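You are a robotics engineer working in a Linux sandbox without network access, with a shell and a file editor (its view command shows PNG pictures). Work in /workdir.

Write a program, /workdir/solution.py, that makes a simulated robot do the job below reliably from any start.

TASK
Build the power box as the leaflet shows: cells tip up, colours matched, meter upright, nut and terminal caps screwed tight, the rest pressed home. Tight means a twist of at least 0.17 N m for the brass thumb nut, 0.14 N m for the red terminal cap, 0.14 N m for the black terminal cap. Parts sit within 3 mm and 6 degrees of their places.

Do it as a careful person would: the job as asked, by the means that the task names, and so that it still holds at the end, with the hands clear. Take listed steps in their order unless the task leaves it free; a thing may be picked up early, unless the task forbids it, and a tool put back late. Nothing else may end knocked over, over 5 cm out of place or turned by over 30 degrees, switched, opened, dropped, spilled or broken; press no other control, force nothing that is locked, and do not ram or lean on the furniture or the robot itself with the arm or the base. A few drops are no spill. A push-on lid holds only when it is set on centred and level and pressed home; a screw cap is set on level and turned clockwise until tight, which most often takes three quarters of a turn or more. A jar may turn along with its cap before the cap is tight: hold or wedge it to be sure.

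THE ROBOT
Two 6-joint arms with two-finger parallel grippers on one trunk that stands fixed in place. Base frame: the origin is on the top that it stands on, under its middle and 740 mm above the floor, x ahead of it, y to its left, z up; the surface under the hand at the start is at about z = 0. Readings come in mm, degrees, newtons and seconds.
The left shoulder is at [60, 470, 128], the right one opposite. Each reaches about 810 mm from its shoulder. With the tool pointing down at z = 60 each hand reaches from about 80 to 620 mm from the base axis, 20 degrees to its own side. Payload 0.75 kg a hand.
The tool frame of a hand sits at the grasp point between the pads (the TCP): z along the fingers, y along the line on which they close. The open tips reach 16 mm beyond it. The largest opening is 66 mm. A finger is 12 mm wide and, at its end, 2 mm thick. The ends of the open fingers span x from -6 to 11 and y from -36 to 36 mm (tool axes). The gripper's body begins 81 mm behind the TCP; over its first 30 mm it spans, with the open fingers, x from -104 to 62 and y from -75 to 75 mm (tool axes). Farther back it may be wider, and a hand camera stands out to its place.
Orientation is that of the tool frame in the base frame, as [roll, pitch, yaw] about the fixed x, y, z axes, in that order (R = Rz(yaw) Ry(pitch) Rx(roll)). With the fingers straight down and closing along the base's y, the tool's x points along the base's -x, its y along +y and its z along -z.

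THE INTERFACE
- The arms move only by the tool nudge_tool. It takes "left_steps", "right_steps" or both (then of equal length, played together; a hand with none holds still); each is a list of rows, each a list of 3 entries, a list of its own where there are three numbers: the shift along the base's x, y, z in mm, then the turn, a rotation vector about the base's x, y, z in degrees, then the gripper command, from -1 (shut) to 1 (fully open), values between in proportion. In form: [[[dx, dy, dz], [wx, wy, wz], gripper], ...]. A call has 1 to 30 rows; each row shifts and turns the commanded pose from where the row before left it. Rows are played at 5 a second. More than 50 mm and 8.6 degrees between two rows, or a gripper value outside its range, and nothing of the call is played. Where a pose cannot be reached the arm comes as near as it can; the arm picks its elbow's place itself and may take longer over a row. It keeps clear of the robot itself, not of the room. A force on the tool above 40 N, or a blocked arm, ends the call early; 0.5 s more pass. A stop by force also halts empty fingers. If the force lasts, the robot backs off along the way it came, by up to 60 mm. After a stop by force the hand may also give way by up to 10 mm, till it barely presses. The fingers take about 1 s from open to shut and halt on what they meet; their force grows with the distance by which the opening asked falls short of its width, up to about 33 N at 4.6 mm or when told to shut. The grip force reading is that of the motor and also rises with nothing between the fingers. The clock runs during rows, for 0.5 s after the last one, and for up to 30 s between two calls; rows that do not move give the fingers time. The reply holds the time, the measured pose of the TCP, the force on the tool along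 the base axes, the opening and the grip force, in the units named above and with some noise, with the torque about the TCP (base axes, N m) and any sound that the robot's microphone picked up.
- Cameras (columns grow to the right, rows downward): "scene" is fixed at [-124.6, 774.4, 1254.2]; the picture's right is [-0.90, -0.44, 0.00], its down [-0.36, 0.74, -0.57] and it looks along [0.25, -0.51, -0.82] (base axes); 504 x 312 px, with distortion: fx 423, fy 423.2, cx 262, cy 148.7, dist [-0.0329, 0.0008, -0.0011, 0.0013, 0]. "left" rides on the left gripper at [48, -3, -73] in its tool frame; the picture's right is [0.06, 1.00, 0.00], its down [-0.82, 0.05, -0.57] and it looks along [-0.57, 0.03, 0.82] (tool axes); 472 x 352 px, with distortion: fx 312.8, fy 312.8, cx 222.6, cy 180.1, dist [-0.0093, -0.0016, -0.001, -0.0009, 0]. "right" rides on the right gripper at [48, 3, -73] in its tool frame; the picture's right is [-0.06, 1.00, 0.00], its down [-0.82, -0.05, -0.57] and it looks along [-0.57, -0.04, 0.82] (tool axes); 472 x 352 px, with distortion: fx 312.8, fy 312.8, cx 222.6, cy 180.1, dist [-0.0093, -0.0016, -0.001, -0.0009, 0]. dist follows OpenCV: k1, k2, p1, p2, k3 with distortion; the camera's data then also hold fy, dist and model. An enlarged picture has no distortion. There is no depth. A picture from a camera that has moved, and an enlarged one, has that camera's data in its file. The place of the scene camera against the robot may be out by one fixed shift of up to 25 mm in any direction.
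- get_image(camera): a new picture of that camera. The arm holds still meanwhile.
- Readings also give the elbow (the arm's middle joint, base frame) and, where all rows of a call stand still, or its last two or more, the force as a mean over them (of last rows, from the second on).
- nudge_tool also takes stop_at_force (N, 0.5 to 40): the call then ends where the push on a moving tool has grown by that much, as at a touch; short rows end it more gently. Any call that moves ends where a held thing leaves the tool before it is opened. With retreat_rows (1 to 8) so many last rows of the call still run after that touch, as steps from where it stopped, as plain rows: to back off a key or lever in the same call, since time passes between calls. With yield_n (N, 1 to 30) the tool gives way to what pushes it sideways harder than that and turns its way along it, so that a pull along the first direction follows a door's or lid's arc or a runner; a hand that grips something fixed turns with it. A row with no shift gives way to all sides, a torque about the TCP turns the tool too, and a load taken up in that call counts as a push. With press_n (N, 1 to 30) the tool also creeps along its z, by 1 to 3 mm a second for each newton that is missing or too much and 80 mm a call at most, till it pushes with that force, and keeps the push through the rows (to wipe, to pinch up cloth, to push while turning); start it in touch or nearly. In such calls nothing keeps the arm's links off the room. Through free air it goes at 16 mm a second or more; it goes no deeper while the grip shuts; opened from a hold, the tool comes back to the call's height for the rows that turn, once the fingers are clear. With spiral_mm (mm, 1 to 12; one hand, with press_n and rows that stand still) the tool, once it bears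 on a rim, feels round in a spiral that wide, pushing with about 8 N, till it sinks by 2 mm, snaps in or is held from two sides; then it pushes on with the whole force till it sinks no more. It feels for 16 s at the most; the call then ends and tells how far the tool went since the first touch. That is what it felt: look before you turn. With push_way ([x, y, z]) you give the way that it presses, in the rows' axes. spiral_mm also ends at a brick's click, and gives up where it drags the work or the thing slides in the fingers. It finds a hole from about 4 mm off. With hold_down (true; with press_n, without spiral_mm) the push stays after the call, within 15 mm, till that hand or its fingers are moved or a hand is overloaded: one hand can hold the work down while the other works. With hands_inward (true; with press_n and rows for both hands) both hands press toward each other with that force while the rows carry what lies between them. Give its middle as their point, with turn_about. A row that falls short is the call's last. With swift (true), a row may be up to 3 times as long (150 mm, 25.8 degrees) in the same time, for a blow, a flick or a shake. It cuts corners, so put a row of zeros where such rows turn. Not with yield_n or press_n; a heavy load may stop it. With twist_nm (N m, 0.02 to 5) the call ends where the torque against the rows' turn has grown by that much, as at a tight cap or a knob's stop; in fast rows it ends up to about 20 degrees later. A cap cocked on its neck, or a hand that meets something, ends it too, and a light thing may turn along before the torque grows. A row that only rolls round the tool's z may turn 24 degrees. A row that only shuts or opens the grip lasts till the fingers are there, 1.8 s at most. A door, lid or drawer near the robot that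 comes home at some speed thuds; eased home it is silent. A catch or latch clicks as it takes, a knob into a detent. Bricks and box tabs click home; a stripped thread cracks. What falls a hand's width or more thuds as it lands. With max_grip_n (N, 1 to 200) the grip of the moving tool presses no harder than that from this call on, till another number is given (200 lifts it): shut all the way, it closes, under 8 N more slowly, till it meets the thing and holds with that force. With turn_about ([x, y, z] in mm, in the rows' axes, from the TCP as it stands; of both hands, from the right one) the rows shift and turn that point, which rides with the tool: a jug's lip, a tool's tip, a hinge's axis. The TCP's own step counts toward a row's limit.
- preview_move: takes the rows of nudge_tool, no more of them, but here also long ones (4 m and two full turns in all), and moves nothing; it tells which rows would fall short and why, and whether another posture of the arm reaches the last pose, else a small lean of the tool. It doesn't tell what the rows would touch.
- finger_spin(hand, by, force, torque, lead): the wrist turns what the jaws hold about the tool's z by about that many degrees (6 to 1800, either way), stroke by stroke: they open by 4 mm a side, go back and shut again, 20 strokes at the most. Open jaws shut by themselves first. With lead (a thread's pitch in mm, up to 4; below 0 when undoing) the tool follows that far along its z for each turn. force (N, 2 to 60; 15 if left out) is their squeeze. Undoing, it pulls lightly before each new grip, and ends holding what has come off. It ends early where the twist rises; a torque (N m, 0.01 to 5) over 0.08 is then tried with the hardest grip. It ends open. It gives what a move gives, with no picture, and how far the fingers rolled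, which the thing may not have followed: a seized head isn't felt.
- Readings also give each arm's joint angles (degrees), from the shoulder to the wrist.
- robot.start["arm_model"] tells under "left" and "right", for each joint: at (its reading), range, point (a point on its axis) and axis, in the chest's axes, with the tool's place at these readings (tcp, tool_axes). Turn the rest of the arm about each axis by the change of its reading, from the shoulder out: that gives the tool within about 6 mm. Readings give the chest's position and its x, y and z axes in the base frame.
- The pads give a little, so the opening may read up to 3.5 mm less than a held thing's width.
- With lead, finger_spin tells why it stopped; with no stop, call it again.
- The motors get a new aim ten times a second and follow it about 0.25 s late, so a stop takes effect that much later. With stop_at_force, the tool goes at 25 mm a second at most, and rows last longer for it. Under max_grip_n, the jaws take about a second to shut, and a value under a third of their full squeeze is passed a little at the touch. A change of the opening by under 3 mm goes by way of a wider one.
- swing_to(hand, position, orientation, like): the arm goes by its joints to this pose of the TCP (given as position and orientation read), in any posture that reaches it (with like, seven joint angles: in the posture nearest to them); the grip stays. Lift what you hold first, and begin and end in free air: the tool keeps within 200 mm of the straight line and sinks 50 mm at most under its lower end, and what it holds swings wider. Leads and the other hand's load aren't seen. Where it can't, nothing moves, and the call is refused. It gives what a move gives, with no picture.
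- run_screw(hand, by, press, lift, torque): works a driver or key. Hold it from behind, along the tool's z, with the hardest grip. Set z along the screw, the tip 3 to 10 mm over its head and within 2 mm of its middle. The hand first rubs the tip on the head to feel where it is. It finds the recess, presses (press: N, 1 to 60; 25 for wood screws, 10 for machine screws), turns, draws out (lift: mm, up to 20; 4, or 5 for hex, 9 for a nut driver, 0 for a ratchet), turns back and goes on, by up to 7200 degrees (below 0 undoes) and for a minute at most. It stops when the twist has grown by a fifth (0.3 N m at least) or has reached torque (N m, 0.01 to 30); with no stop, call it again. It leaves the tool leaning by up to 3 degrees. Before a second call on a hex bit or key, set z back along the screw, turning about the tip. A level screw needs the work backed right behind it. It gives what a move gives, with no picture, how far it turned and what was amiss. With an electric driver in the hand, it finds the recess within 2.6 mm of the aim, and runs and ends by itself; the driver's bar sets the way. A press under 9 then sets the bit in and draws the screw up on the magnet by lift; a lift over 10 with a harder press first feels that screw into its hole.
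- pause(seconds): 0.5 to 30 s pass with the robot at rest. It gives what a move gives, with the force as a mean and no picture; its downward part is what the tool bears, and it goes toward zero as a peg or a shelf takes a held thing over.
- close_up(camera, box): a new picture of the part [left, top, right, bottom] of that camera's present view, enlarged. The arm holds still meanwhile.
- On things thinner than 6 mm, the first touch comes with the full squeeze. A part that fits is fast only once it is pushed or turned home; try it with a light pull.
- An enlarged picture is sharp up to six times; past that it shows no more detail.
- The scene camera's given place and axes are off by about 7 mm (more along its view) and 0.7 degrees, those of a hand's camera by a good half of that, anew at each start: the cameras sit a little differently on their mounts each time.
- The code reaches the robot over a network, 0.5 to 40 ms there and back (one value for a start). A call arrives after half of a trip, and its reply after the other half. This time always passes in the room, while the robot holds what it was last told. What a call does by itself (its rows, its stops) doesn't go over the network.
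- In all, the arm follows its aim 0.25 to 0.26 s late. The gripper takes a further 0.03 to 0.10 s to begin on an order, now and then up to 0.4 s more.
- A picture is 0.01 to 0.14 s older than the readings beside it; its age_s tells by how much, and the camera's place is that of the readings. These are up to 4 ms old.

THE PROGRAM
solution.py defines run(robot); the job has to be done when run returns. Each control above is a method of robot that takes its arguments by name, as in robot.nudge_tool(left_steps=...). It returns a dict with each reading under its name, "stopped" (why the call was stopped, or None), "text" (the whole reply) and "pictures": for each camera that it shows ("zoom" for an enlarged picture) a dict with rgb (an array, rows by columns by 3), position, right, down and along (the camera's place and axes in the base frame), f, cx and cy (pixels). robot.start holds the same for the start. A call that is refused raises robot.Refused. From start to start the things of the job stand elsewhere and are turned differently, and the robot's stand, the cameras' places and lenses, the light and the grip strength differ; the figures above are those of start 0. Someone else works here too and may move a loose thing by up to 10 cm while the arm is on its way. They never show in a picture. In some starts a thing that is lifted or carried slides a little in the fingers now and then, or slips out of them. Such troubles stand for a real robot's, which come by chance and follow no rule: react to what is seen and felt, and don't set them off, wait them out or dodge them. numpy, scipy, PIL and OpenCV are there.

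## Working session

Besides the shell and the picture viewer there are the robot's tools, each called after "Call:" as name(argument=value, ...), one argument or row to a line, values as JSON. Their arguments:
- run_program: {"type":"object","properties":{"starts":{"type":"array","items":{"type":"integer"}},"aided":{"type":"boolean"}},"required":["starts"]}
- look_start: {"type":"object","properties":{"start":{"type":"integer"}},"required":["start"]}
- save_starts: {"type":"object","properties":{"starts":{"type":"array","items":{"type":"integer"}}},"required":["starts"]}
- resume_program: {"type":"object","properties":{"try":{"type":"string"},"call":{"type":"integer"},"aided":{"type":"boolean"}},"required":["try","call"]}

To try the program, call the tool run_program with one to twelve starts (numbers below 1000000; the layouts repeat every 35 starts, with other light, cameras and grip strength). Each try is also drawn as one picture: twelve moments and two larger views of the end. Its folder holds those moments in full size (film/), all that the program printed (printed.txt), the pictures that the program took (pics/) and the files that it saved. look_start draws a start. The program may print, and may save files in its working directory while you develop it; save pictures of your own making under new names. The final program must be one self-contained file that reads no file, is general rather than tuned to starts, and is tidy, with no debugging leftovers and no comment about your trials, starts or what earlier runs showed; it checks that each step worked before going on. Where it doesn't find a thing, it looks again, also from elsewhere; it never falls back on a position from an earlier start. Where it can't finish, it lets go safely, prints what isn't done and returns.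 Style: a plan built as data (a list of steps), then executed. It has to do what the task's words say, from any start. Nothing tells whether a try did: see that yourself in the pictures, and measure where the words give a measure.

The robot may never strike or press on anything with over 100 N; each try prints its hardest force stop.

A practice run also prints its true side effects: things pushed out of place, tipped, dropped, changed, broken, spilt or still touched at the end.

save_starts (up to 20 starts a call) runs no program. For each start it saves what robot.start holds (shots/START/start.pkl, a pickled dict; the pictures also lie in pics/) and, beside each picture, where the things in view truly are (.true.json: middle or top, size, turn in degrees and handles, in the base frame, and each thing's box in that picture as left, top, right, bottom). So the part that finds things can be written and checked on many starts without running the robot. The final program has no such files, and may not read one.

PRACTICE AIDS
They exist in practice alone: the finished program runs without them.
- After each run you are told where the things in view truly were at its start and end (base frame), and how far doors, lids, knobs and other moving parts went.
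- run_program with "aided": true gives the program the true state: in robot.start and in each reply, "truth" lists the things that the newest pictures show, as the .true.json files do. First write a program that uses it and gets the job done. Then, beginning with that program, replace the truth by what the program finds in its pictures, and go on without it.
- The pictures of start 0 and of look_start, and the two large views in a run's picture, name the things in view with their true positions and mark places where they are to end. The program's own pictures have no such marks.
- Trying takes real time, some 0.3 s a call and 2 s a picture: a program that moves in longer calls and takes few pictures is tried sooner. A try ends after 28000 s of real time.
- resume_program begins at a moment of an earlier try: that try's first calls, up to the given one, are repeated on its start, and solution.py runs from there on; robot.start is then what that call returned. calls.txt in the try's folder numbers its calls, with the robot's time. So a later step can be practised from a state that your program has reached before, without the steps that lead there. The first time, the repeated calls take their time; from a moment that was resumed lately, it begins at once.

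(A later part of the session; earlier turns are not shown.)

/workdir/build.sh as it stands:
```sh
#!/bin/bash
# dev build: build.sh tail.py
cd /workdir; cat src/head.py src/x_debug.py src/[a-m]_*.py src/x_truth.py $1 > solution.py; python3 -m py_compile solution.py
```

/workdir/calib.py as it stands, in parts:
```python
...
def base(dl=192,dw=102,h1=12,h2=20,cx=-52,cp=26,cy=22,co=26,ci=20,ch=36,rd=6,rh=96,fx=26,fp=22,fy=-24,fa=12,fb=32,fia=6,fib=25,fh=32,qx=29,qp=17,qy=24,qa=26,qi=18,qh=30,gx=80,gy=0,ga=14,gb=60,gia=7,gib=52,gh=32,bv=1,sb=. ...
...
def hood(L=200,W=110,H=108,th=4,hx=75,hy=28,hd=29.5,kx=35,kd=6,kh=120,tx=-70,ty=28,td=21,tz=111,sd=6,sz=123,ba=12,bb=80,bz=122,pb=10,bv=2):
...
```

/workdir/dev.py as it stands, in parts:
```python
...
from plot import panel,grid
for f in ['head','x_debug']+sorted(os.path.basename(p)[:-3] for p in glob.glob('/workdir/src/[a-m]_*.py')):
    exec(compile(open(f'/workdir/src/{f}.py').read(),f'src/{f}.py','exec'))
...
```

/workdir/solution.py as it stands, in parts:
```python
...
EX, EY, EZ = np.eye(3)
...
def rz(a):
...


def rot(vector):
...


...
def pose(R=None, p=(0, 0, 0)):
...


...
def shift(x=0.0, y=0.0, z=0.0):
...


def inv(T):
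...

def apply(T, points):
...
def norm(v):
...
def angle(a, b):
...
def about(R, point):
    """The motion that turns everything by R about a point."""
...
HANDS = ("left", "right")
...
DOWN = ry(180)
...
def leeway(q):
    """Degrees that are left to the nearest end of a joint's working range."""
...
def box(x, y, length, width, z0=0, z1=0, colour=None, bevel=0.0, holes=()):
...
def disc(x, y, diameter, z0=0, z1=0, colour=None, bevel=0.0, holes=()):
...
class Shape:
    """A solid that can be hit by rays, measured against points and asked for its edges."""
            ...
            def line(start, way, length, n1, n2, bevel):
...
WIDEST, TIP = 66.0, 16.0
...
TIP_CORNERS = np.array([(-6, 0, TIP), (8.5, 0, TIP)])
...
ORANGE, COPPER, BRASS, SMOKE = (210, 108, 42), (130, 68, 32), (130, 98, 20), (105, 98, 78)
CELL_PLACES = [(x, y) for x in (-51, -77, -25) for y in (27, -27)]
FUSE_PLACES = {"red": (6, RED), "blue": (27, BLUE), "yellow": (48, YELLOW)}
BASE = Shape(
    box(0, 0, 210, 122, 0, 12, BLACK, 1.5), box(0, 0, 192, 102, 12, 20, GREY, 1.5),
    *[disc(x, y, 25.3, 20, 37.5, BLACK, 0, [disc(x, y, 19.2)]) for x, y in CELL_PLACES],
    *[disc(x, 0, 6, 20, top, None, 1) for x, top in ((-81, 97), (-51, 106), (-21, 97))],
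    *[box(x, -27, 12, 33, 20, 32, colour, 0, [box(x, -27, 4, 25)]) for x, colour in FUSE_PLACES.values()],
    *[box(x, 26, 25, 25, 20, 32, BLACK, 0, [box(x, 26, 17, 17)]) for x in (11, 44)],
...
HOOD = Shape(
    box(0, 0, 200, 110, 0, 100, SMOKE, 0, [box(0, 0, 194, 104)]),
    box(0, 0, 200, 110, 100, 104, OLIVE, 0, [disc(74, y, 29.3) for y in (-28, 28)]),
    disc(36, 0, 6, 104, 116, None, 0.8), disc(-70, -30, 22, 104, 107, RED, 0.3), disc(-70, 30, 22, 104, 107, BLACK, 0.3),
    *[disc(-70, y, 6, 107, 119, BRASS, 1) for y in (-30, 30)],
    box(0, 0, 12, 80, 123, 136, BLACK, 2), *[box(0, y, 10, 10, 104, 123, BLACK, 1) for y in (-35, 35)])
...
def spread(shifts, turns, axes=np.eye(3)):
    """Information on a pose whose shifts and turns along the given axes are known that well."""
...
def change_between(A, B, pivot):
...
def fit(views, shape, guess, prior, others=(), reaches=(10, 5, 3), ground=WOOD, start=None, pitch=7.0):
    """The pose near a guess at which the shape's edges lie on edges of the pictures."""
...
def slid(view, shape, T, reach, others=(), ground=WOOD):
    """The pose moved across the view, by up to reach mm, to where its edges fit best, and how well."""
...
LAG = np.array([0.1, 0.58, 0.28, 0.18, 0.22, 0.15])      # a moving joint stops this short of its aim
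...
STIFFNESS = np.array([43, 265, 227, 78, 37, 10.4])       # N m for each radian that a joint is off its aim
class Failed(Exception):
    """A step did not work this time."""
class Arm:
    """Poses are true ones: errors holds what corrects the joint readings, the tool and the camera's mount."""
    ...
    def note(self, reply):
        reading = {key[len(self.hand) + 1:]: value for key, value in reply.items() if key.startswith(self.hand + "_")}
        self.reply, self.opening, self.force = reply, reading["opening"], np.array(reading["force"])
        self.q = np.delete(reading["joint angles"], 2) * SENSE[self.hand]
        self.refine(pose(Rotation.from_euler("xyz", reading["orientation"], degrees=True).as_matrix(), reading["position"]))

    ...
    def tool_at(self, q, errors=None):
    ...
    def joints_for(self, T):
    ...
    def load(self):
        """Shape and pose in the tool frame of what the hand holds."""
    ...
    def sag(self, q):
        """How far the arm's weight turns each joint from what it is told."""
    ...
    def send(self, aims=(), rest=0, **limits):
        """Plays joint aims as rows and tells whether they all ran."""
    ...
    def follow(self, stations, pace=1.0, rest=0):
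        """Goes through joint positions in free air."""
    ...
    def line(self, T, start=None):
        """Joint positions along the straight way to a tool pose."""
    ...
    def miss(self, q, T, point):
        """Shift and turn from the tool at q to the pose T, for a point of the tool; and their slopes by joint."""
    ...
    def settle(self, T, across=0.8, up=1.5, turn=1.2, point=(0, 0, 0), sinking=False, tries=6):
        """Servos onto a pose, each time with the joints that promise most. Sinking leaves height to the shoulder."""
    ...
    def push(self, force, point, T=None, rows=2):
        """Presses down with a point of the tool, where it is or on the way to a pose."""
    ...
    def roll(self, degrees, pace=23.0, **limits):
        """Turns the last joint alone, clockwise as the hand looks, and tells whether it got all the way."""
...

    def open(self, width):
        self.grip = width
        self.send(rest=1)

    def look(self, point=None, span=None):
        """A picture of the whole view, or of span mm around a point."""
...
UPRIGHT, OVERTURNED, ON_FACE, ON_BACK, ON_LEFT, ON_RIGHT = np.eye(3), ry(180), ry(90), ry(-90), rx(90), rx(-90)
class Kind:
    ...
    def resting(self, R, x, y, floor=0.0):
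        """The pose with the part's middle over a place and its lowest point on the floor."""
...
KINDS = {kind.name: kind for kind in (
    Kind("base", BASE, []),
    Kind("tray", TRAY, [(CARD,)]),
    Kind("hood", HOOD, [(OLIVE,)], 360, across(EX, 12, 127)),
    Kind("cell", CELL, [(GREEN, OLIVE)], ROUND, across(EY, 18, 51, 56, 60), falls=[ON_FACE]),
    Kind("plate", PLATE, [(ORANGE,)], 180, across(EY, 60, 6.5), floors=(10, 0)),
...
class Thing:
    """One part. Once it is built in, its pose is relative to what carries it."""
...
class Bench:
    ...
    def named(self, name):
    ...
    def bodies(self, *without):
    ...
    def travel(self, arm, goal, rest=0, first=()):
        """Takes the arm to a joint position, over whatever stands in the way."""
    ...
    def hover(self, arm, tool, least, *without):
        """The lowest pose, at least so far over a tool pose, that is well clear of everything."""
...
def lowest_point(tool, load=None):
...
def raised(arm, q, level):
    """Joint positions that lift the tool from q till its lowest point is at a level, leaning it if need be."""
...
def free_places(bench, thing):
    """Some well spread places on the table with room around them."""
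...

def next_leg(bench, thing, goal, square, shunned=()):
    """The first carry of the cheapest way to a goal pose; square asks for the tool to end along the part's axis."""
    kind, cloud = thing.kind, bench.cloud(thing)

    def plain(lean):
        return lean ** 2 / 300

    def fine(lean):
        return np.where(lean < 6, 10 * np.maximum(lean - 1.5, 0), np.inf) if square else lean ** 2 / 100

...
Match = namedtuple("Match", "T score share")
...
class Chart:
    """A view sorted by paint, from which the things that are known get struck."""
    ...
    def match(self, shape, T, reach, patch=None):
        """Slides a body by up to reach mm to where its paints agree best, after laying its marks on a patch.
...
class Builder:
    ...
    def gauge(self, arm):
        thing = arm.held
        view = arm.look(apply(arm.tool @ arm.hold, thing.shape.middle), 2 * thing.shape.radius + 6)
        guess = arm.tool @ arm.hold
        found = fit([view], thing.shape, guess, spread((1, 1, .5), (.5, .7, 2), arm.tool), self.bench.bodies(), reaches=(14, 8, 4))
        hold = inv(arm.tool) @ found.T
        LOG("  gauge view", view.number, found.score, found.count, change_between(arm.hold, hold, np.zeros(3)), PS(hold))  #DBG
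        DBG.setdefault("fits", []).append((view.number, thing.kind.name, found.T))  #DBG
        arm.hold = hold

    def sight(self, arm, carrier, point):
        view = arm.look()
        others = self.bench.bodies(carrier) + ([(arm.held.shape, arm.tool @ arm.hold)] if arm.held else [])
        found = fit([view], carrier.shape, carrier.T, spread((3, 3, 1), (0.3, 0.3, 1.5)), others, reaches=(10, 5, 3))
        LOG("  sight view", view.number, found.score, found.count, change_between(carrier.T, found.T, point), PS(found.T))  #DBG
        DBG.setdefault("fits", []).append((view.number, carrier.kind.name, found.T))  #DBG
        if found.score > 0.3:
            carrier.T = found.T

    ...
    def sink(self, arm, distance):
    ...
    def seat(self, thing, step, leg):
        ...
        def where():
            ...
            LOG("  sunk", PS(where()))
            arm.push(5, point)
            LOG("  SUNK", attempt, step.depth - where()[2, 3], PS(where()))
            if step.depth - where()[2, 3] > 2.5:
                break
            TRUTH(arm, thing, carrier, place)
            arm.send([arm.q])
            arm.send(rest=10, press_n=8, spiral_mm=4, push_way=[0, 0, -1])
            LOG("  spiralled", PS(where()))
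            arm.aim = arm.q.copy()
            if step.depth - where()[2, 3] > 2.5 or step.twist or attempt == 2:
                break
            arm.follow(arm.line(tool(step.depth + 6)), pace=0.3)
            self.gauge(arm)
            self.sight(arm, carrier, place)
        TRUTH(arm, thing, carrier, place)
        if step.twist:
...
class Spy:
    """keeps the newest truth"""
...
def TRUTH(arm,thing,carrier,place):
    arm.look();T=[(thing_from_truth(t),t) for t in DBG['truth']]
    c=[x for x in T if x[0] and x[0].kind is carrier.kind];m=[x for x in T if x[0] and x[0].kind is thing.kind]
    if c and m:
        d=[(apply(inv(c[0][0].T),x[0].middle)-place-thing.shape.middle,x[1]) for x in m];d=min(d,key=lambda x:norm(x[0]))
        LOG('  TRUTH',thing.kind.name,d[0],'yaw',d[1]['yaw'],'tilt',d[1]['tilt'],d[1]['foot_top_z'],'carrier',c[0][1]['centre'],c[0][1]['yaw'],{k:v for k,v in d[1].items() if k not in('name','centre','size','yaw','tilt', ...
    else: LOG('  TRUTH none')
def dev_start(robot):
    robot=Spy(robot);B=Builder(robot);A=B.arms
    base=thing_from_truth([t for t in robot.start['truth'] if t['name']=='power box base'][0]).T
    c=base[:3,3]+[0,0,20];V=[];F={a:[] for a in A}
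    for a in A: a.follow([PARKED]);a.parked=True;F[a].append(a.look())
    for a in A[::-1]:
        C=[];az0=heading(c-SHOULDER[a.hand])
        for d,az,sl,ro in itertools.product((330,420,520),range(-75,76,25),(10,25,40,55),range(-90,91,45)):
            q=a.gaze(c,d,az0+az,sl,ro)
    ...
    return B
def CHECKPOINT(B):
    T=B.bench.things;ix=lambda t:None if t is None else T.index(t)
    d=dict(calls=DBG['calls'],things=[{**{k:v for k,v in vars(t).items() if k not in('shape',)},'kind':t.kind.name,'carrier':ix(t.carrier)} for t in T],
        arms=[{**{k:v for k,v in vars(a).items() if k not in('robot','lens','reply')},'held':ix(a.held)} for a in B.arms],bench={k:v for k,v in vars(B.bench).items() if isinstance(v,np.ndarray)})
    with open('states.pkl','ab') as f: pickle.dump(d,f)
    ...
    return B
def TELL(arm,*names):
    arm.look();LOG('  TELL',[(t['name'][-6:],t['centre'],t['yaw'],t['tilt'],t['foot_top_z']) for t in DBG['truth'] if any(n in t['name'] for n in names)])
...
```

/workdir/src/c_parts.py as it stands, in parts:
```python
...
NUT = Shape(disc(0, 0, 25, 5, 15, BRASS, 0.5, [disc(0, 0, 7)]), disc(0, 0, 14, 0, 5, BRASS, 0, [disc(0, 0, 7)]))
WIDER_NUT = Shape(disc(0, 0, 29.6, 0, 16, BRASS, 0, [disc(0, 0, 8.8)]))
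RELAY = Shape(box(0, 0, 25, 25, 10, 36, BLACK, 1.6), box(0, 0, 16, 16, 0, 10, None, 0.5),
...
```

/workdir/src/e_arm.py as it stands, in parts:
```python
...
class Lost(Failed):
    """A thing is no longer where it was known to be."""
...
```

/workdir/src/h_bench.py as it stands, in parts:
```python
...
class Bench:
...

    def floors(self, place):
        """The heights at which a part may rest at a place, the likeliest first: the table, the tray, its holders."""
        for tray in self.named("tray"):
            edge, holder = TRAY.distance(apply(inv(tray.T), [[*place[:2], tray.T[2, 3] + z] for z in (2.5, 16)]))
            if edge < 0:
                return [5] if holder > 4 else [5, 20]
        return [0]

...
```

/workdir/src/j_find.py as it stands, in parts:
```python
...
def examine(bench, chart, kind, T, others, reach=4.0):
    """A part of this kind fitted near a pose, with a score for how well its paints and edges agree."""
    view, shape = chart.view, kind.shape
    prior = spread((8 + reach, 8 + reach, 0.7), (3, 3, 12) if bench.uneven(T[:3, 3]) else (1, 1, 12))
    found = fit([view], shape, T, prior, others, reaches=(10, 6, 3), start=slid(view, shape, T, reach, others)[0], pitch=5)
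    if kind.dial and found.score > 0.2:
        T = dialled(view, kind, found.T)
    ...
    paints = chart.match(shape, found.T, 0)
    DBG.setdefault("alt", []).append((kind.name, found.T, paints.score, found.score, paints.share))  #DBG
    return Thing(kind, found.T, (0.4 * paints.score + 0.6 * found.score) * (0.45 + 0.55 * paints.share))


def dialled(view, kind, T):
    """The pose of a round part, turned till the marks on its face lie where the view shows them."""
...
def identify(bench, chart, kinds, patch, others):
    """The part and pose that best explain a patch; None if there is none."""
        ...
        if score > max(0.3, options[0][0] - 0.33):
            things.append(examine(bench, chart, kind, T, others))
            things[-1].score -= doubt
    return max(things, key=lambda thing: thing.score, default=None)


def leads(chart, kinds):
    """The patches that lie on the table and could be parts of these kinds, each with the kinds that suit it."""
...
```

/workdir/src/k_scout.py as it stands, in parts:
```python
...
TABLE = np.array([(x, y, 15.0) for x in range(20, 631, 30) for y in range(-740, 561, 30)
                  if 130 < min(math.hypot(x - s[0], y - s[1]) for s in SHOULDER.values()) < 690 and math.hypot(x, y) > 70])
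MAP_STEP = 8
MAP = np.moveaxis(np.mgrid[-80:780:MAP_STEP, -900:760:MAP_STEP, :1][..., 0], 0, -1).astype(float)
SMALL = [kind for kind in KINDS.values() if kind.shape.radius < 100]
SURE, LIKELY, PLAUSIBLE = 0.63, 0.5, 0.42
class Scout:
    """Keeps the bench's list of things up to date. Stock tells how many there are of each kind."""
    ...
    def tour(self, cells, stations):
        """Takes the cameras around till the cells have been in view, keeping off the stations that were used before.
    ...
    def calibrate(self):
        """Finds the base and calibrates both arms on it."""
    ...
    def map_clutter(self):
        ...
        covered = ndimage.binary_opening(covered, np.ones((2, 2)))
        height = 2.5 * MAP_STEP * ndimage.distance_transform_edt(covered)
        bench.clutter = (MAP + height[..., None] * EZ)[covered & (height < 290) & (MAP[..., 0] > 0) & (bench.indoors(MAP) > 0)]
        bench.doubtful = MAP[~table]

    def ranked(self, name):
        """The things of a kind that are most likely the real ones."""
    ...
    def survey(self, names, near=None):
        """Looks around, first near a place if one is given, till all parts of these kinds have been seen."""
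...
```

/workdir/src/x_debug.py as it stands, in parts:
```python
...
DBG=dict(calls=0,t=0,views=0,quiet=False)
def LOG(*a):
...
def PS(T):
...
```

```bash
cd /workdir; cat > /tmp/sub.py <<'E'
def sub(p,a,b,n=1):
    p='/workdir/src/'+p+'.py';s=open(p).read();assert a in s,(p,a);open(p,'w').write(s.replace(a,b) if n==0 else s.replace(a,b,n))
def cut(p,a,b,new):
    p='/workdir/src/'+p+'.py';s=open(p).read();i=s.index(a);j=s.index(b,i+1) if b else len(s);open(p,'w').write(s[:i]+new+s[j:])
E
cp /tmp/sub.py sub.py; python3 - <<'E'
from sub import *
sub('c_parts','WIDER_NUT = Shape(disc(0, 0, 29.6, 0, 16, BRASS, 0, [disc(0, 0, 8.8)]))','WIDER_NUT = Shape(disc(0, 0, 29.6, 5, 16, BRASS, 0, [disc(0, 0, 8.8)]), disc(0, 0, 16, 0, 5, BRASS))')
sub('k_scout','''        height = 2.5 * MAP_STEP * ndimage.distance_transform_edt(covered)
''','''        height = 2.5 * (MAP[..., 0] - np.maximum.accumulate(np.where(covered, 0, MAP[..., 0])))
''')
sub('k_scout','covered & (height < 290)','covered & (height < 290) & ((height < 90) | (MAP[..., 0] > 450))')
sub('j_find','''    """A part of this kind fitted near a pose, with a score for how well its paints and edges agree."""''','''    """Fits a part of this kind near a pose and scores how well its paints and edges agree."""''')
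sub('j_find','return Thing(kind, found.T, (0.4 * paints.score + 0.6 * found.score) * (0.45 + 0.55 * paints.share))','return Match(found.T, 0.4 * paints.score + 0.6 * found.score, paints.share)')
sub('j_find','''            things.append(examine(bench, chart, kind, T, others))
            things[-1].score -= doubt
''','''            found = examine(bench, chart, kind, T, others)
            things.append(Thing(kind, found.T, found.score * (0.45 + 0.55 * found.share) - doubt))
''')
s=open('src/k_scout.py').read().rstrip('\n')+'''

    def recover(self, thing):
        """Finds a thing again that is not where it was."""
        if thing.shape is BASE or (thing.shape is HOOD and thing.carrier):
            return self.follow_base(thing)
        self.bench.things = [other for other in self.bench.things if other is not thing]
        self.survey([thing.kind.name], thing.middle)

    def follow_base(self, carrier):
        """Finds the base with all that is built onto it, by the edges of the base or of its hood."""
        bench, stations = self.bench, []
        parts = [prism._replace(x=prism.x + x, y=prism.y + y, z0=prism.z0 + z, z1=prism.z1 + z, holes=())
                 for thing in bench.things if thing.carrier is carrier
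                 for (x, y, z), prism in itertools.product([thing.own[:3, 3]], thing.shape.prisms[:2])]
        whole = Shape(*carrier.shape.prisms, *parts)
        for reach in (100, 100, 150, 150, 250):
            for view in self.tour(norm(TABLE[:, :2] - carrier.T[:2, 3]) < reach, stations):
                chart = Chart(view)
                T = max((chart.match(whole, carrier.T @ pose(rz(turn)), 130) for turn in range(-48, 49, 6)),
                        key=lambda match: match.score).T
                close, others = view.arm.look(apply(T, whole.middle), 260), [(Shape(*parts), T)] if parts else []
                T = max((slid(close, carrier.shape, T @ pose(rz(turn)), 15, others) for turn in range(-6, 7, 2)),
                        key=lambda found: found[1])[0]
                found = fit([close], carrier.shape, T, spread((10, 10, 3), (0.3, 0.3, 3)), others, reaches=(8, 5, 3))
                LOG("follow", close.number, found.score, PS(found.T), "was", PS(carrier.T))  #DBG
                if found.score > 0.4:
                    carrier.T = found.T
                    return
        raise Lost(carrier, "was not found again")


'''
open('src/k_scout.py','w').write(s)
E
cat > src/l_skills.py <<'E'
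# ---------------------------------------------------------------- taking, carrying and laying down

class Handler:
    def __init__(self, bench, scout):
        self.bench, self.scout, self.shunned = bench, scout, []

    def locate(self, arm, thing):
        """Checks a loose part from close by; tells whether it lies about as was thought."""
        bench, others, before = self.bench, self.bench.bodies(thing), thing.T
        chart = Chart(arm.look(thing.middle, 2 * thing.shape.radius + 40), others)
        found = examine(bench, chart, thing.kind, thing.T, others, 12)
        sightings = [Thing(thing.kind, found.T, found.score + 0.06)]
        if min(found.score, thing.score) < SURE and thing.kind in SMALL:
            sightings += [identify(bench, chart, kinds, patch, others) for patch, kinds in leads(chart, SMALL)]
        best = max((other for other in sightings if other and norm(other.middle - thing.middle) < 35),
                   key=lambda other: other.score, default=Thing(thing.kind, before, 0.0))
        LOG("  locate", thing.kind.name, "view", chart.view.number, found.score, found.share, "known", thing.score, "best", best.kind.name, best.score, change_between(before, best.T, thing.shape.middle))  #DBG
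        FIT(chart.view, best.kind, best.T)  #DBG
        if best.kind is not thing.kind or best.score < max(0.38, 1 - thing.score):
            self.scout.refuted.append(thing)
            raise Lost(thing, "is not where it was seen")
        thing.T, thing.score = best.T, max(thing.score, best.score)
        change = change_between(before, thing.T, thing.shape.middle)
        return norm(change[:3]) < 12 and norm(change[3:]) < 12

    def pick(self, thing, leg):
        arm, bench = leg.arm, self.bench
        arm.grip = min(leg.width + 12, WIDEST)
        bench.travel(arm, arm.joints_for(bench.hover(arm, thing.T @ leg.pick, 40)), rest=1)
        if not self.locate(arm, thing):
            raise Failed(f"the {thing.kind.name} lies otherwise than it was seen")
        goal = thing.T @ leg.pick
        self.shunned.append((arm, goal))
        arm.follow(arm.line(bench.hover(arm, goal, 30)))
        arm.follow(arm.line(shift(z=1) @ goal), pace=0.3)
        arm.settle(goal, 0.9, 1.5, 1.2, (0, 0, 10))
        others = bench.bodies(thing)
        chart = Chart(arm.look(thing.middle, 2 * thing.shape.radius + 6), others)
        found = examine(bench, chart, thing.kind, thing.T, others, 2)
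        LOG("  between view", chart.view.number, found.score, found.share, change_between(thing.T, found.T, thing.shape.middle))  #DBG
        FIT(chart.view, thing.kind, found.T)  #DBG
        if found.score < 0.25:
            raise Failed(f"the {thing.kind.name} is not between the fingers")
        thing.T = found.T @ leg.pick @ inv(leg.release)
        arm.open(0)
        LOG("  gripped", arm.opening, "of", leg.width)  #DBG
        if not -4.5 < arm.opening - leg.width < 2:
            arm.open(min(leg.width + 12, WIDEST))
            raise Failed(f"the fingers missed the {thing.kind.name}")
        self.shunned.pop()
        arm.held, arm.hold, arm.bite = thing, inv(arm.tool) @ thing.T, arm.opening

    def gauge(self, arm):
        """Measures how the part sits in the fingers, in which it may have slid or swivelled."""
        thing, tool, others = arm.held, arm.tool, self.bench.bodies()
        shape, guess = thing.shape, tool @ arm.hold
        view = arm.look(apply(guess, shape.middle), 2 * shape.radius + 14)
        found = fit([view], shape, guess, spread((1, 1, 0.5), (0.5, 0.7, 2), tool), others, reaches=(14, 8, 4))
        starts = sorted((slid(view, shape, about(rot(tool[:3, 1] * turn), apply(tool, 11 * EZ)) @ guess, 10, others)
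                         for turn in range(-30, 31, 6)), key=lambda start: -start[1])
        loose = max((fit([view], shape, guess, spread((5, 1, 5), (1.5, 15, 2), tool), others, reaches=(14, 8, 4, 3), start=T)
                     for T, _ in starts[:3]), key=lambda other: other.score)
        LOG("  gauge view", view.number, found.score, found.count, change_between(arm.hold, inv(tool) @ found.T, np.zeros(3)), "loose", loose.score, change_between(arm.hold, inv(tool) @ loose.T, np.zeros(3)))  #DBG
        T = loose.T if loose.score > 1.15 * found.score + 0.02 else found.T
        if thing.kind.dial:
            T = fit([view], shape, dialled(view, thing.kind, T), spread(0.3, (0.3, 0.3, 3), T), others, reaches=(6, 3)).T
        FIT(view, thing.kind, T)  #DBG
        arm.hold = inv(tool) @ T

    def lift(self, arm, height, pace=0.3):
        arm.follow(arm.line(shift(z=height) @ arm.tool), pace)

    def put(self, arm, target):
        """Lays the held part down on the table."""
        thing, bench = arm.held, self.bench
        bench.travel(arm, arm.joints_for(bench.hover(arm, target @ inv(arm.hold), 25)), 1, arm.line(shift(z=25) @ arm.tool))
        self.gauge(arm)
        goal, point = target @ inv(arm.hold), apply(arm.hold, thing.shape.middle)
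        arm.follow(arm.line(shift(z=5) @ goal), pace=0.3)
        arm.settle(goal, 5, 2, 0.6, point, sinking=True)
        arm.sink(arm.tool[2, 3] - goal[2, 3] + 2)
        thing.T = pose(target[:3, :3], [*(arm.tool @ arm.hold)[:2, 3], target[2, 3]])
        LOG("  put", PS(arm.tool @ arm.hold), PS(target))  #DBG
        arm.release(12)
        self.lift(arm, 40, 0.4)

    def lay_aside(self, arm):
        """Lays the held part down where its present hold allows it."""
        thing, choices, cloud = arm.held, [], self.bench.cloud()
        rests = {R.tobytes(): R for R in thing.kind.rests if R is not OVERTURNED}.values()
        for (place, room), R, yaw, spin in itertools.product(free_places(self.bench, thing), rests, range(0, 360, 30),
                                                             range(0, 360, 30 if thing.kind.round else thing.kind.period)):
            target = thing.kind.resting(rz(yaw) @ R, *place) @ pose(rz(spin))
            tool = target @ inv(arm.hold)
            q = arm.joints_for(tool)
            if leeway(q) > 5 and lowest_point(tool) > 0 and abs(tool[2, 1]) < 0.3 and tool[2, 2] < -0.4:
                fallen = not any(R is stand for stand in thing.kind.stands)
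                choices.append((angle(tool[:3, 2], -EZ) + 40 * fallen + 900 / room + np.abs(q - arm.q).max() / 10, target))
        for _, target in sorted(choices, key=lambda choice: choice[0]):
            if self.bench.room(cloud, target @ inv(arm.hold), arm.opening + 12) > 5:
                return self.put(arm, target)
        raise Failed(f"there is no place to lay the {thing.kind.name} down")

    def fetch(self, step, site):
        """Gets a part into a hand that can bring it to its place, changing the grip on the table if need be."""
        for _ in range(6):
            loose = [thing for thing in self.scout.ranked(step.part) if thing.carrier is None]
            if not loose:
                self.bench.things = [thing for thing in self.bench.things if thing.carrier or thing.kind not in SMALL]
                self.scout.survey(self.scout.stock)
                raise Failed(f"no {step.part} was found")
            thing = min(loose, key=lambda thing: (thing is not self.latest, thing.T[2, 2] < 0.9, -self.bench.elbow_room(thing)))
            leg = next_leg(self.bench, thing, site.frame, self.shunned)
            if thing.shape is HOOD and leg.last:
                site.preview(leg.arm, site.frame @ leg.release)
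            self.latest = thing
            self.pick(thing, leg)
            if leg.last:
                return leg.arm
            self.put(leg.arm, leg.target)
        raise Failed(f"no good hold of the {step.part} was got")


# ---------------------------------------------------------------- fitting a part into its place

class Site:
    """The place of one part in the box. Heights count from where the part is home."""

    def __init__(self, handler, step):
        self.handler, self.bench, self.step = handler, handler.bench, step
        self.carrier, self.kind, self.thing = self.bench.named(step.onto)[0], KINDS[step.part], None

    @property
    def frame(self):
        return self.carrier.T @ shift(*self.step.place)

    def offset(self, arm):
        return inv(self.frame) @ arm.tool @ arm.hold

    def tool(self, arm, height):
        return self.frame @ shift(z=height) @ inv(arm.hold)

    def sight(self, arm):
        """Measures where the base or the hood is, as this hand's camera has it."""
        view, carrier = arm.look(), self.carrier
        others = self.bench.bodies(carrier) + ([(arm.held.shape, arm.tool @ arm.hold)] if arm.held else [])
        found = fit([view], carrier.shape, carrier.T, spread((3, 3, 1), (0.3, 0.3, 1.5)), others)
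        if found.score < 0.45:
            start = max((slid(view, carrier.shape, carrier.T @ pose(rz(turn)), 12, others) for turn in (-4, -2, 0, 2, 4)),
                        key=lambda start: start[1])[0]
            again = fit([view], carrier.shape, carrier.T, spread((10, 10, 1), (0.3, 0.3, 4)), others, start=start)
            found = max(found, again, key=lambda found: found.score)
        LOG("  sight view", view.number, found.score, found.count, change_between(carrier.T, found.T, self.step.place), PS(found.T))  #DBG
        FIT(view, carrier.kind, found.T)  #DBG
        if found.count > 40:
            if found.score < 0.3:
                raise Lost(carrier, "has been moved")
            carrier.T = found.T

    def come_over(self, arm, tool, first=()):
        """Goes to a tool pose over the box, making sure from a safe height that the box is still there."""
        q = arm.joints_for(tool)
        for high in raised(arm, q, apply(self.carrier.T, self.carrier.shape.high)[2] + 12)[-1:]:
            self.bench.travel(arm, high, 1, first)
            before, first = self.carrier.T, ()
            self.sight(arm)
            q = arm.joints_for(self.carrier.T @ inv(before) @ tool)
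        self.bench.travel(arm, q, 1, first)
        self.sight(arm)

    def preview(self, arm, tool):
        """Measures the base with the empty hand from where the hand will be when its load hides the base."""
        self.come_over(arm, shift(z=25) @ tool)

    def insert(self, arm):
        step, bench = self.step, self.bench
        if leeway(arm.joints_for(self.tool(arm, 0))) < -6:
            raise Failed(f"the {step.part} cannot be brought to its place as it is held")
        self.come_over(arm, bench.hover(arm, self.tool(arm, step.depth), 25), arm.line(shift(z=25) @ arm.tool))
        self.handler.gauge(arm)
        if bench.room(bench.cloud(), self.tool(arm, max(0, step.depth - 6)), arm.opening) < -3:
            raise Failed(f"the fingers have no room as the {step.part} is held")
        arm.follow(arm.line(self.tool(arm, self.offset(arm)[2, 3] - 4)))
        arm.heard.clear()
        for _ in range(4):
            arm.follow(arm.line(self.tool(arm, step.depth + 5)), pace=0.3)
            self.handler.gauge(arm)
            self.sight(arm)
            if self.enter(arm):
                break
        else:
            raise Failed(f"the {step.part} did not go in")
        self.thing = arm.held
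        self.thing.own, self.thing.carrier, self.thing.score = shift(*step.place), self.carrier, 1.0
        arm.release(4)

    def enter(self, arm):
        """Feels the held part into its place and presses it home; tells whether it went in."""
        step, point = self.step, arm.hold[:3, 3]

        def height():
            return self.offset(arm)[2, 3]

        arm.settle(self.tool(arm, step.depth), 0.6, 1, 1.2, point, sinking=True, tries=5)
        LOG("  over", PS(self.offset(arm)))  #DBG
        WITNESS(self, arm, "over")  #DBG
        arm.sink(height() - step.depth + 3)
        arm.push(5, point)
        LOG("  SUNK", step.part, step.depth - height(), PS(self.offset(arm)))  #DBG
        spirals = 0
        for force in (3, 3, 3, 6, 6, 10, 14):
            before = height()
            if "snap" in " ".join(arm.heard) or (step.twist and before < step.depth - 3) or (not step.snaps and before < 2.5 and force > 3):
                break
            arm.push(force, point, self.tool(arm, max(0, before - 6)) if 3 < before < step.depth - 2.5 else None)
            LOG("  pushed", force, PS(self.offset(arm)))  #DBG
            if height() > max(before - 1, 5) and not (step.twist and height() < step.depth - 3):
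                if spirals == 1 + (height() < step.depth - 2.5):
                    break
                spirals += 1
                arm.send([arm.q])
                arm.send(rest=10, press_n=8, spiral_mm=4, push_way=[0, 0, -1])
                LOG("  spiralled", PS(self.offset(arm)))  #DBG
                arm.aim = arm.q + arm.sag(arm.q)
        arm.send([arm.q])
        self.handler.gauge(arm)
        self.sight(arm)
        LOG("  entered", PS(self.offset(arm)), arm.heard)  #DBG
        WITNESS(self, arm, "in")  #DBG
        return "snap" in " ".join(arm.heard) or (height() < step.depth - 3 and norm(self.offset(arm)[:2, 3]) < 5)

    def inspect(self, arm):
        """The pose of the fitted part, counted from home."""
        self.sight(arm)
        shape, others = self.kind.shape, self.bench.bodies(self.thing)
        view = arm.look(self.thing.middle, 2 * shape.radius + 25)
        found = max((fit([view], shape, self.frame @ shift(z=height), spread((0.7, 0.7, 3), 4), others, reaches=(12, 7, 4), ground=None)
                     for height in np.arange(0, self.step.depth + 1, 3)), key=lambda found: found.score)
        T = found.T
        if self.kind.dial:
            T = fit([view], shape, dialled(view, self.kind, T), spread(0.3, (0.3, 0.3, 3), T), others, reaches=(6, 3)).T
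        LOG("  INSPECT", self.step.part, "view", view.number, found.score, found.count, PS(inv(self.frame) @ T), arm.heard)  #DBG
        FIT(view, self.kind, T)  #DBG
        WITNESS(self, arm, "after")  #DBG
        return inv(self.frame) @ T

    def press(self, arm, force=10):
        """Presses on the part's top with the shut fingers."""
        top = apply(self.frame, self.kind.shape.high[2] * EZ)
        tip = TIP_CORNERS[np.argmin(TIP_CORNERS @ arm.tool[2, :3])] * [0.6, 1, 1]
        tool = pose(arm.tool[:3, :3], top - arm.tool[:3, :3] @ tip)
        arm.open(0)
        arm.follow(arm.line(shift(z=8) @ tool), pace=0.4)
        arm.settle(tool, 1.5, 2, 3, tip, sinking=True)
        arm.sink(arm.tool[2, 3] - tool[2, 3] + 1)
        arm.push(force / 2, tip)
        arm.push(force, tip)
        LOG("  pressed", apply(arm.tool, tip) - top, arm.heard)  #DBG
        arm.send([arm.q])
        self.handler.lift(arm, 35)

    def screw(self, arm, height):
        """Turns a nut or cap down its thread, stroke by stroke, till it is tight."""
        grip = self.kind.grips[0]

        def square(arm, above, roll):
            q = arm.joints_for(pose(DOWN, apply(self.frame, grip.point + EZ * (height + above + TIP - 5.5))))
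            return np.append(q[:5], roll)

        arm = max(self.bench.arms, key=lambda other: leeway(square(other, 0, 0)) + 8 * (other is arm))
        arm.grip = grip.width + 9
        self.come_over(arm, arm.tool_at(square(arm, 25, -160)))
        arm.follow([square(arm, 1, -160)], pace=0.3)
        for stroke in range(10):
            arm.settle(arm.tool_at(square(arm, 0, arm.q[5])), 0.9, 1.2, 0.9, (0, 0, 10), tries=4)
            arm.open(0)
            arm.push(1.5, 10 * EZ, rows=1)
            start = arm.q[5]
            free = arm.roll(163 - start, twist_nm=0.06)
            height = max(0.0, height - (arm.q[5] - start) / 360)
            LOG("  stroke", stroke, arm.q[5] - start, "lag", arm.aim - arm.q, "Mz", arm.twist, "h", height, apply(inv(self.frame), arm.tool[:3, 3]))  #DBG
            if not free or arm.twist > 0.13:
                TRUTH(arm, self.thing, self.carrier, self.step.place)  #DBG
                break
            arm.open(grip.width + 7)
            arm.roll(-163 - arm.q[5])
            self.sight(arm)
        arm.open(grip.width + 7)
        arm.roll(-100 - arm.q[5])
        self.sight(arm)
        arm.settle(arm.tool_at(square(arm, 0, arm.q[5])), 0.9, 1.2, 0.9, (0, 0, 10), tries=4)
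        arm.open(0)
        arm.push(3, 10 * EZ, rows=1)
        twists = []
        for _ in range(16):
            arm.roll(8)
            twists.append((arm.twist, np.radians(arm.aim[5] - arm.q[5]) * STIFFNESS[5]))
            if np.mean(twists[-2:]) > 0.36:
                break
        LOG("  TWISTS", np.array(twists).T, arm.heard)  #DBG
        arm.send([arm.q])
        arm.open(grip.width + 7)
        self.handler.lift(arm, 40)
        return arm

    def complete(self, arm):
        self.handler.lift(arm, 45)
        if self.kind.shape is HOOD:
            self.press(arm)
            WITNESS(self, arm, "after")  #DBG
            return
        offset = self.inspect(arm)
        if self.step.twist:
            self.inspect(self.screw(arm, offset[2, 3]))
        elif offset[2, 3] > 2 or (self.step.snaps and "snap" not in " ".join(arm.heard)):
            self.press(arm)
            self.inspect(arm)


class Builder:
    def __init__(self, robot):
        self.arms = [Arm(robot, hand) for hand in HANDS]
        self.bench = Bench(self.arms)
        self.scout = Scout(self.bench, Counter([step.part for step in PLAN] + ["base", "tray"]))
        self.handler = Handler(self.bench, self.scout)
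        self.handler.latest = None

    def prepare(self):
        for arm in self.arms:
            arm.follow([arm.home])
            arm.parked = True
        self.scout.calibrate()
        self.scout.survey(self.scout.stock)

    def recover(self, trouble):
        for arm in self.arms:
            if not arm.parked and lowest_point(arm.tool, arm.load) < 150:
                self.handler.lift(arm, 35)
        if isinstance(trouble, Lost):
            self.scout.recover(trouble.thing)
        else:
            for arm in self.arms:
                if arm.held:
                    self.handler.lay_aside(arm)

    def carry_out(self, step):
        site, trouble = Site(self.handler, step), None
        self.handler.shunned.clear()
        for _ in range(6):
            try:
                if trouble:
                    self.recover(trouble)
                if site.thing is None:
                    arm = next((arm for arm in self.arms if arm.held), None) or self.handler.fetch(step, site)
                    site.insert(arm)
                return site.complete(arm)
            except Failed as error:
                trouble = error
                LOG("TROUBLE", error)  #DBG
        raise trouble


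E
cat > src/m_plan.py <<'E'
# ---------------------------------------------------------------- the plan

Step = namedtuple("Step", "part onto place depth snaps twist", defaults=(False, None))

PLAN = [
    *[Step("cell", "base", (x, y, 20), 17.5) for x, y in CELL_PLACES],
    Step("plate", "base", (-51, 0, 85), 21),
    Step("nut", "base", (-51, 0, 93), 13, twist=0.17),
    *[Step(f"{name} fuse", "base", (x, -27, 21), 11, snaps=True) for name, (x, _) in FUSE_PLACES.items()],
    *[Step("relay", "base", (x, 26, 22), 10, snaps=True) for x in (11, 44)],
    Step("charger", "base", (80, 0, 20), 12, snaps=True),
    Step("hood", "base", (0, 0, 12), 8, snaps=True),
    Step("knob", "hood", (36, 0, 104), 12, snaps=True),
    Step("outlet", "hood", (74, -28, 90), 14, snaps=True),
    Step("meter", "hood", (74, 28, 90), 14, snaps=True),
    Step("red cap", "hood", (-70, -30, 107), 12, twist=0.14),
    Step("black cap", "hood", (-70, 30, 107), 12, twist=0.14),
]


E
python3 - <<'E'
from sub import *
sub('e_arm','''    def open(self, width):
''','''    def sink(self, distance):
        """Lowers the tool by the shoulder alone, so that no other joint breaks loose."""
        rate = self.miss(self.q, self.tool, np.zeros(3))[1][2, 1]
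        way = np.eye(6)[1] * (LAG[1] * np.sign(distance) - distance / rate)
        count = int(abs(distance) / 5) + 2
        return self.send([self.q + way * (i + 1) / count for i in range(count)])

    def release(self, slack):
        self.held = None
        self.open(min(self.opening + 1 + slack, WIDEST))

    def open(self, width):
''')
sub('e_arm','''np.array(reading["force"])
''','''np.array(reading["force"])
        self.twist = reading["torque"][2]
''')
sub('i_route','def next_leg(bench, thing, goal, square, shunned=()):\n    """The first carry of the cheapest way to a goal pose; square asks for the tool to end along the part\'s axis."""','def next_leg(bench, thing, goal, shunned=()):\n    """The first carry of the cheapest way to a goal pose. Shunned are the arms and tool poses of picks that failed."""')
sub('i_route','return np.where(lean < 6, 10 * np.maximum(lean - 1.5, 0), np.inf) if square else lean ** 2 / 100','return lean ** 2 / 100')
sub('h_bench','''    def floors(self''','''    def elbow_room(self, thing):
        return norm(self.cloud(thing) - thing.middle - 15 * EZ).min()

    def floors(self''')
s=open('src/x_debug.py').read()+'''def FIT(view,kind,T):
    if DBG['quiet']: return
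    with open('fits.pkl','ab') as f: pickle.dump((view.number,kind.name,T),f)
'''
open('src/x_debug.py','w').write(s)
cut('x_truth','def dev_start','def CHECKPOINT','''def WITNESS(site,arm,tag):
    o=[a for a in site.bench.arms if a is not arm][0];thing=arm.held or site.thing
    if DBG.get('witness'):
        DBG['tag']='w'+tag;v=o.look(apply(site.frame,thing.shape.middle*.5),280 if thing.shape is HOOD else 170);DBG['tag']=None
        FIT(v,site.carrier.kind,site.carrier.T);FIT(v,thing.kind,arm.tool@arm.hold if arm.held else thing.T);LOG('  witness',tag,v.number)
    TRUTH(None,thing,site.carrier,site.step.place)
def dev_run(robot,run=None,call=None,upto=99):
    if run: B,first=dev_resume(robot,run,call)
    else: B=Builder(Spy(robot));B.prepare();first=0
    for i,step in list(enumerate(PLAN))[first:upto]:
        CHECKPOINT(B,i);LOG('=====',i,step.part)
        try: B.carry_out(step)
        except Failed as e:
            LOG('GAVE UP',e);print('gave up',step.part,e)
            try: B.recover(e)
            except Failed: pass
            if any(a.held for a in B.arms) or step.part in('hood','plate'): return B
    CHECKPOINT(B,99)
    for a in B.arms:
        if not a.parked: B.bench.travel(a,a.home)
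    return B
''')
sub('x_truth','    arm.look();T=[','    arm and arm.look();T=[')
sub('x_truth',"    else: LOG('  TRUTH none')\n","")
sub('x_truth',",{k:v for k,v in d[1].items() if k not in('name','centre','size','yaw','tilt','foot_top_z','box','handles')})",")")
cut('x_truth','def CHECKPOINT','def TELL','''def CHECKPOINT(B,i):
    T=B.bench.things;ix=lambda t:None if t is None else T.index(t);arrays=lambda o:{k:v for k,v in vars(o).items() if isinstance(v,np.ndarray)}
    d=dict(step=i,calls=DBG['calls'],things=[{**{k:v for k,v in vars(t).items() if k not in('shape',)},'kind':t.kind.name,'carrier':ix(t.carrier)} for t in T],
        arms=[{**{k:v for k,v in vars(a).items() if k not in('robot','lens','reply')},'held':ix(a.held)} for a in B.arms],bench=arrays(B.bench),scout=arrays(B.scout))
    with open('states.pkl','ab') as f: pickle.dump(d,f)
def each(path):
    try:
        f=open(path,'rb')
        while True: yield pickle.load(f)
    except (EOFError,FileNotFoundError): return
def dev_resume(robot,run,call):
    robot=Spy(robot);st=dict(robot.start)
    if 'left_position' not in st: st=robot.pause(seconds=.5);DBG['calls']+=1
    st['pictures']={h:robot.get_image(camera=h)['pictures'][h] for h in HANDS};robot.start=st;DBG['calls']+=2+call
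    B=Builder(robot)
    d=[d for d in each(f'/workdir/runs/{run}/states.pkl') if d['calls']<=call][-1]
    T=B.bench.things=[Thing(KINDS[t['kind']],t['own']) for t in d['things']];get=lambda i:None if i is None else T[i]
    for t,s in zip(T,d['things']): vars(t).update(s,kind=t.kind,carrier=get(s['carrier']))
    for a,s in zip(B.arms,d['arms']): vars(a).update(s,held=get(s['held']));a.note(st)
    vars(B.bench).update(d['bench']);vars(B.scout).update(d['scout'])
    return B,d['step']
''')
E
sed -i "s#^def fits(run).*#def fits(run): return {(n,k):T for n,k,T in each(f'/workdir/runs/{run}/fits.pkl')}#" dev.py
cat > /tmp/tail.py <<'E'
def run(robot):
    DBG['witness']=True;dev_run(robot)
E
./build.sh /tmp/tail.py; python3 -m pyflakes solution.py 2>&1 | head
```

```text
python3.13: No module named pyflakes
```

Call:
run_program(
  starts=[1,3],
  aided=true,
)

```text
start 1: the program ran to its end; ended at 1847 s after 2027 calls; force stops 0; side effects: none; picture: runs/021_start1/film.png
truly, at the start (base frame, mm): power box base middle [352.0, 8.0, 53.0], turned -94.0 degrees; battery cell middle [474.0, 313.0, 33.0], turned -118.0 degrees; battery cell middle [137.0, 320.0, 33.0], turned 171.0 degrees; battery cell middle [591.0, 337.0, 33.0], turned -126.0 degrees; battery cell middle [247.0, 49.0, 33.0], turned -28.0 degrees; battery cell middle [451.0, -1.0, 33.0], turned -97.0 degrees; battery cell middle [153.0, 104.0, 33.0], turned -67.0 degrees; contact plate middle [212.0, -157.0, 14.0], turned -85.0 degrees; brass thumb nut middle [241.0, -70.0, 8.0], turned 137.0 degrees; red fuse middle [342.0, 391.0, 5.0], turned -109.0 degrees; blue fuse middle [199.0, 195.0, 17.0], turned -51.0 degrees; relay middle [456.0, -116.0, 18.0], turned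 -165.0 degrees; relay middle [198.0, 93.0, 18.0], turned -33.0 degrees; finned charger middle [159.0, -28.0, 8.0], turned -32.0 degrees; power box hood middle [511.0, -340.0, 68.0], turned -96.0 degrees; volt meter middle [100.0, -266.0, 13.0], turned 14.0 degrees
truly, at the end (base frame, mm): power box base middle [351.0, 10.0, 53.0], turned -94.0 degrees; battery cell middle [329.0, 88.0, 52.0], turned -81.0 degrees; battery cell middle [326.0, 37.0, 52.0], turned -45.0 degrees; red fuse middle [342.0, 391.0, 5.0], turned -109.0 degrees; relay middle [374.0, -36.0, 40.0], turned 176.0 degrees; relay middle [376.0, -3.0, 40.0], turned -4.0 degrees; finned charger middle [328.0, -234.0, 33.0], turned -2.0 degrees; power box hood middle [351.0, 10.0, 80.0], turned -93.0 degrees; volt meter middle [375.0, -66.0, 115.0], turned -92.0 degrees; charging outlet middle [319.0, -63.0, 115.0], turned -93.0 degrees; switch knob middle [349.0, -26.0, 125.0], turned 139.0 degrees; red terminal cap middle [340.0, 137.0, 10.0], turned -92.0 degrees; black terminal cap middle [502.0, 89.0, 12.0], turned 91.0 degrees; charcoal cartridge middle [355.0, 475.0, 22.0], turned -90.0 degrees; funnel lid middle [450.0, 425.0, 14.0], turned -90.0 degrees; gravel cartridge middle [260.0, 475.0, 22.0], turned -90.0 degrees
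gave up red fuse no hand can take the red fuse to its place
gave up yellow fuse the fingers missed the yellow fuse
gave up charger no charger was found

start 3: the program ran to its end; ended at 1123 s after 1112 calls; force stops 8, the hardest at 46 N; side effects: none; picture: runs/021_start3/film.png
truly, at the start (base frame, mm): power box base middle [347.0, 4.0, 53.0], turned 87.0 degrees; battery cell middle [48.0, 105.0, 33.0], turned 110.0 degrees; battery cell middle [246.0, 30.0, 33.0], turned -178.0 degrees; battery cell middle [193.0, 133.0, 33.0], turned 162.0 degrees; battery cell middle [70.0, 173.0, 33.0], turned -2.0 degrees; contact plate middle [186.0, -151.0, 14.0], turned -104.0 degrees; brass thumb nut middle [189.0, -2.0, 8.0], turned 25.0 degrees; red fuse middle [290.0, 397.0, 17.0], turned -66.0 degrees; blue fuse middle [237.0, 95.0, 17.0], turned 77.0 degrees; yellow fuse middle [398.0, 238.0, 17.0], turned -6.0 degrees; relay middle [322.0, 232.0, 24.0], turned -33.0 degrees; relay middle [473.0, 346.0, 18.0], turned 62.0 degrees; finned charger middle [130.0, 91.0, 8.0], turned -3.0 degrees; power box hood middle [490.0, -238.0, 68.0], turned 173.0 degrees; volt meter middle [91.0, -210.0, 13.0], turned 160.0 degrees; charging outlet middle [242.0, -263.0, 13.0], turned -124.0 degrees
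truly, at the end (base frame, mm): power box base middle [351.0, 10.0, 53.0], turned 88.0 degrees; battery cell middle [321.0, -39.0, 53.0], turned -171.0 degrees; battery cell middle [323.0, -15.0, 53.0], turned 17.0 degrees; battery cell middle [321.0, -66.0, 53.0], turned 146.0 degrees; battery cell middle [356.0, -59.0, 54.0], turned -122.0 degrees; battery cell middle [376.0, -42.0, 53.0], turned -102.0 degrees; battery cell middle [377.0, -16.0, 53.0], turned -32.0 degrees; contact plate middle [349.0, -41.0, 89.0], turned -92.0 degrees; red fuse middle [378.0, 15.0, 38.0], turned 88.0 degrees; yellow fuse middle [380.0, 57.0, 38.0], turned -92.0 degrees; relay middle [327.0, 55.0, 41.0], turned -92.0 degrees; relay middle [326.0, 22.0, 41.0], turned 87.0 degrees; finned charger middle [354.0, 90.0, 49.0], turned 89.0 degrees; power box hood middle [351.0, 10.0, 82.0], turned 88.0 degrees; volt meter middle [325.0, 85.0, 116.0], turned 90.0 degrees; charging outlet middle [296.0, -358.0, 13.0], turned -150.0 degrees
gave up outlet the right arm was stopped: stopped in row 4 (right hand): the arm was blocked (upper arm on something outside); the commanded pose is now the measured one
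gave up red cap the right arm was stopped: stopped in row 3 (right hand): the arm was blocked (upper arm on something outside); the commanded pose is now the measured one
```

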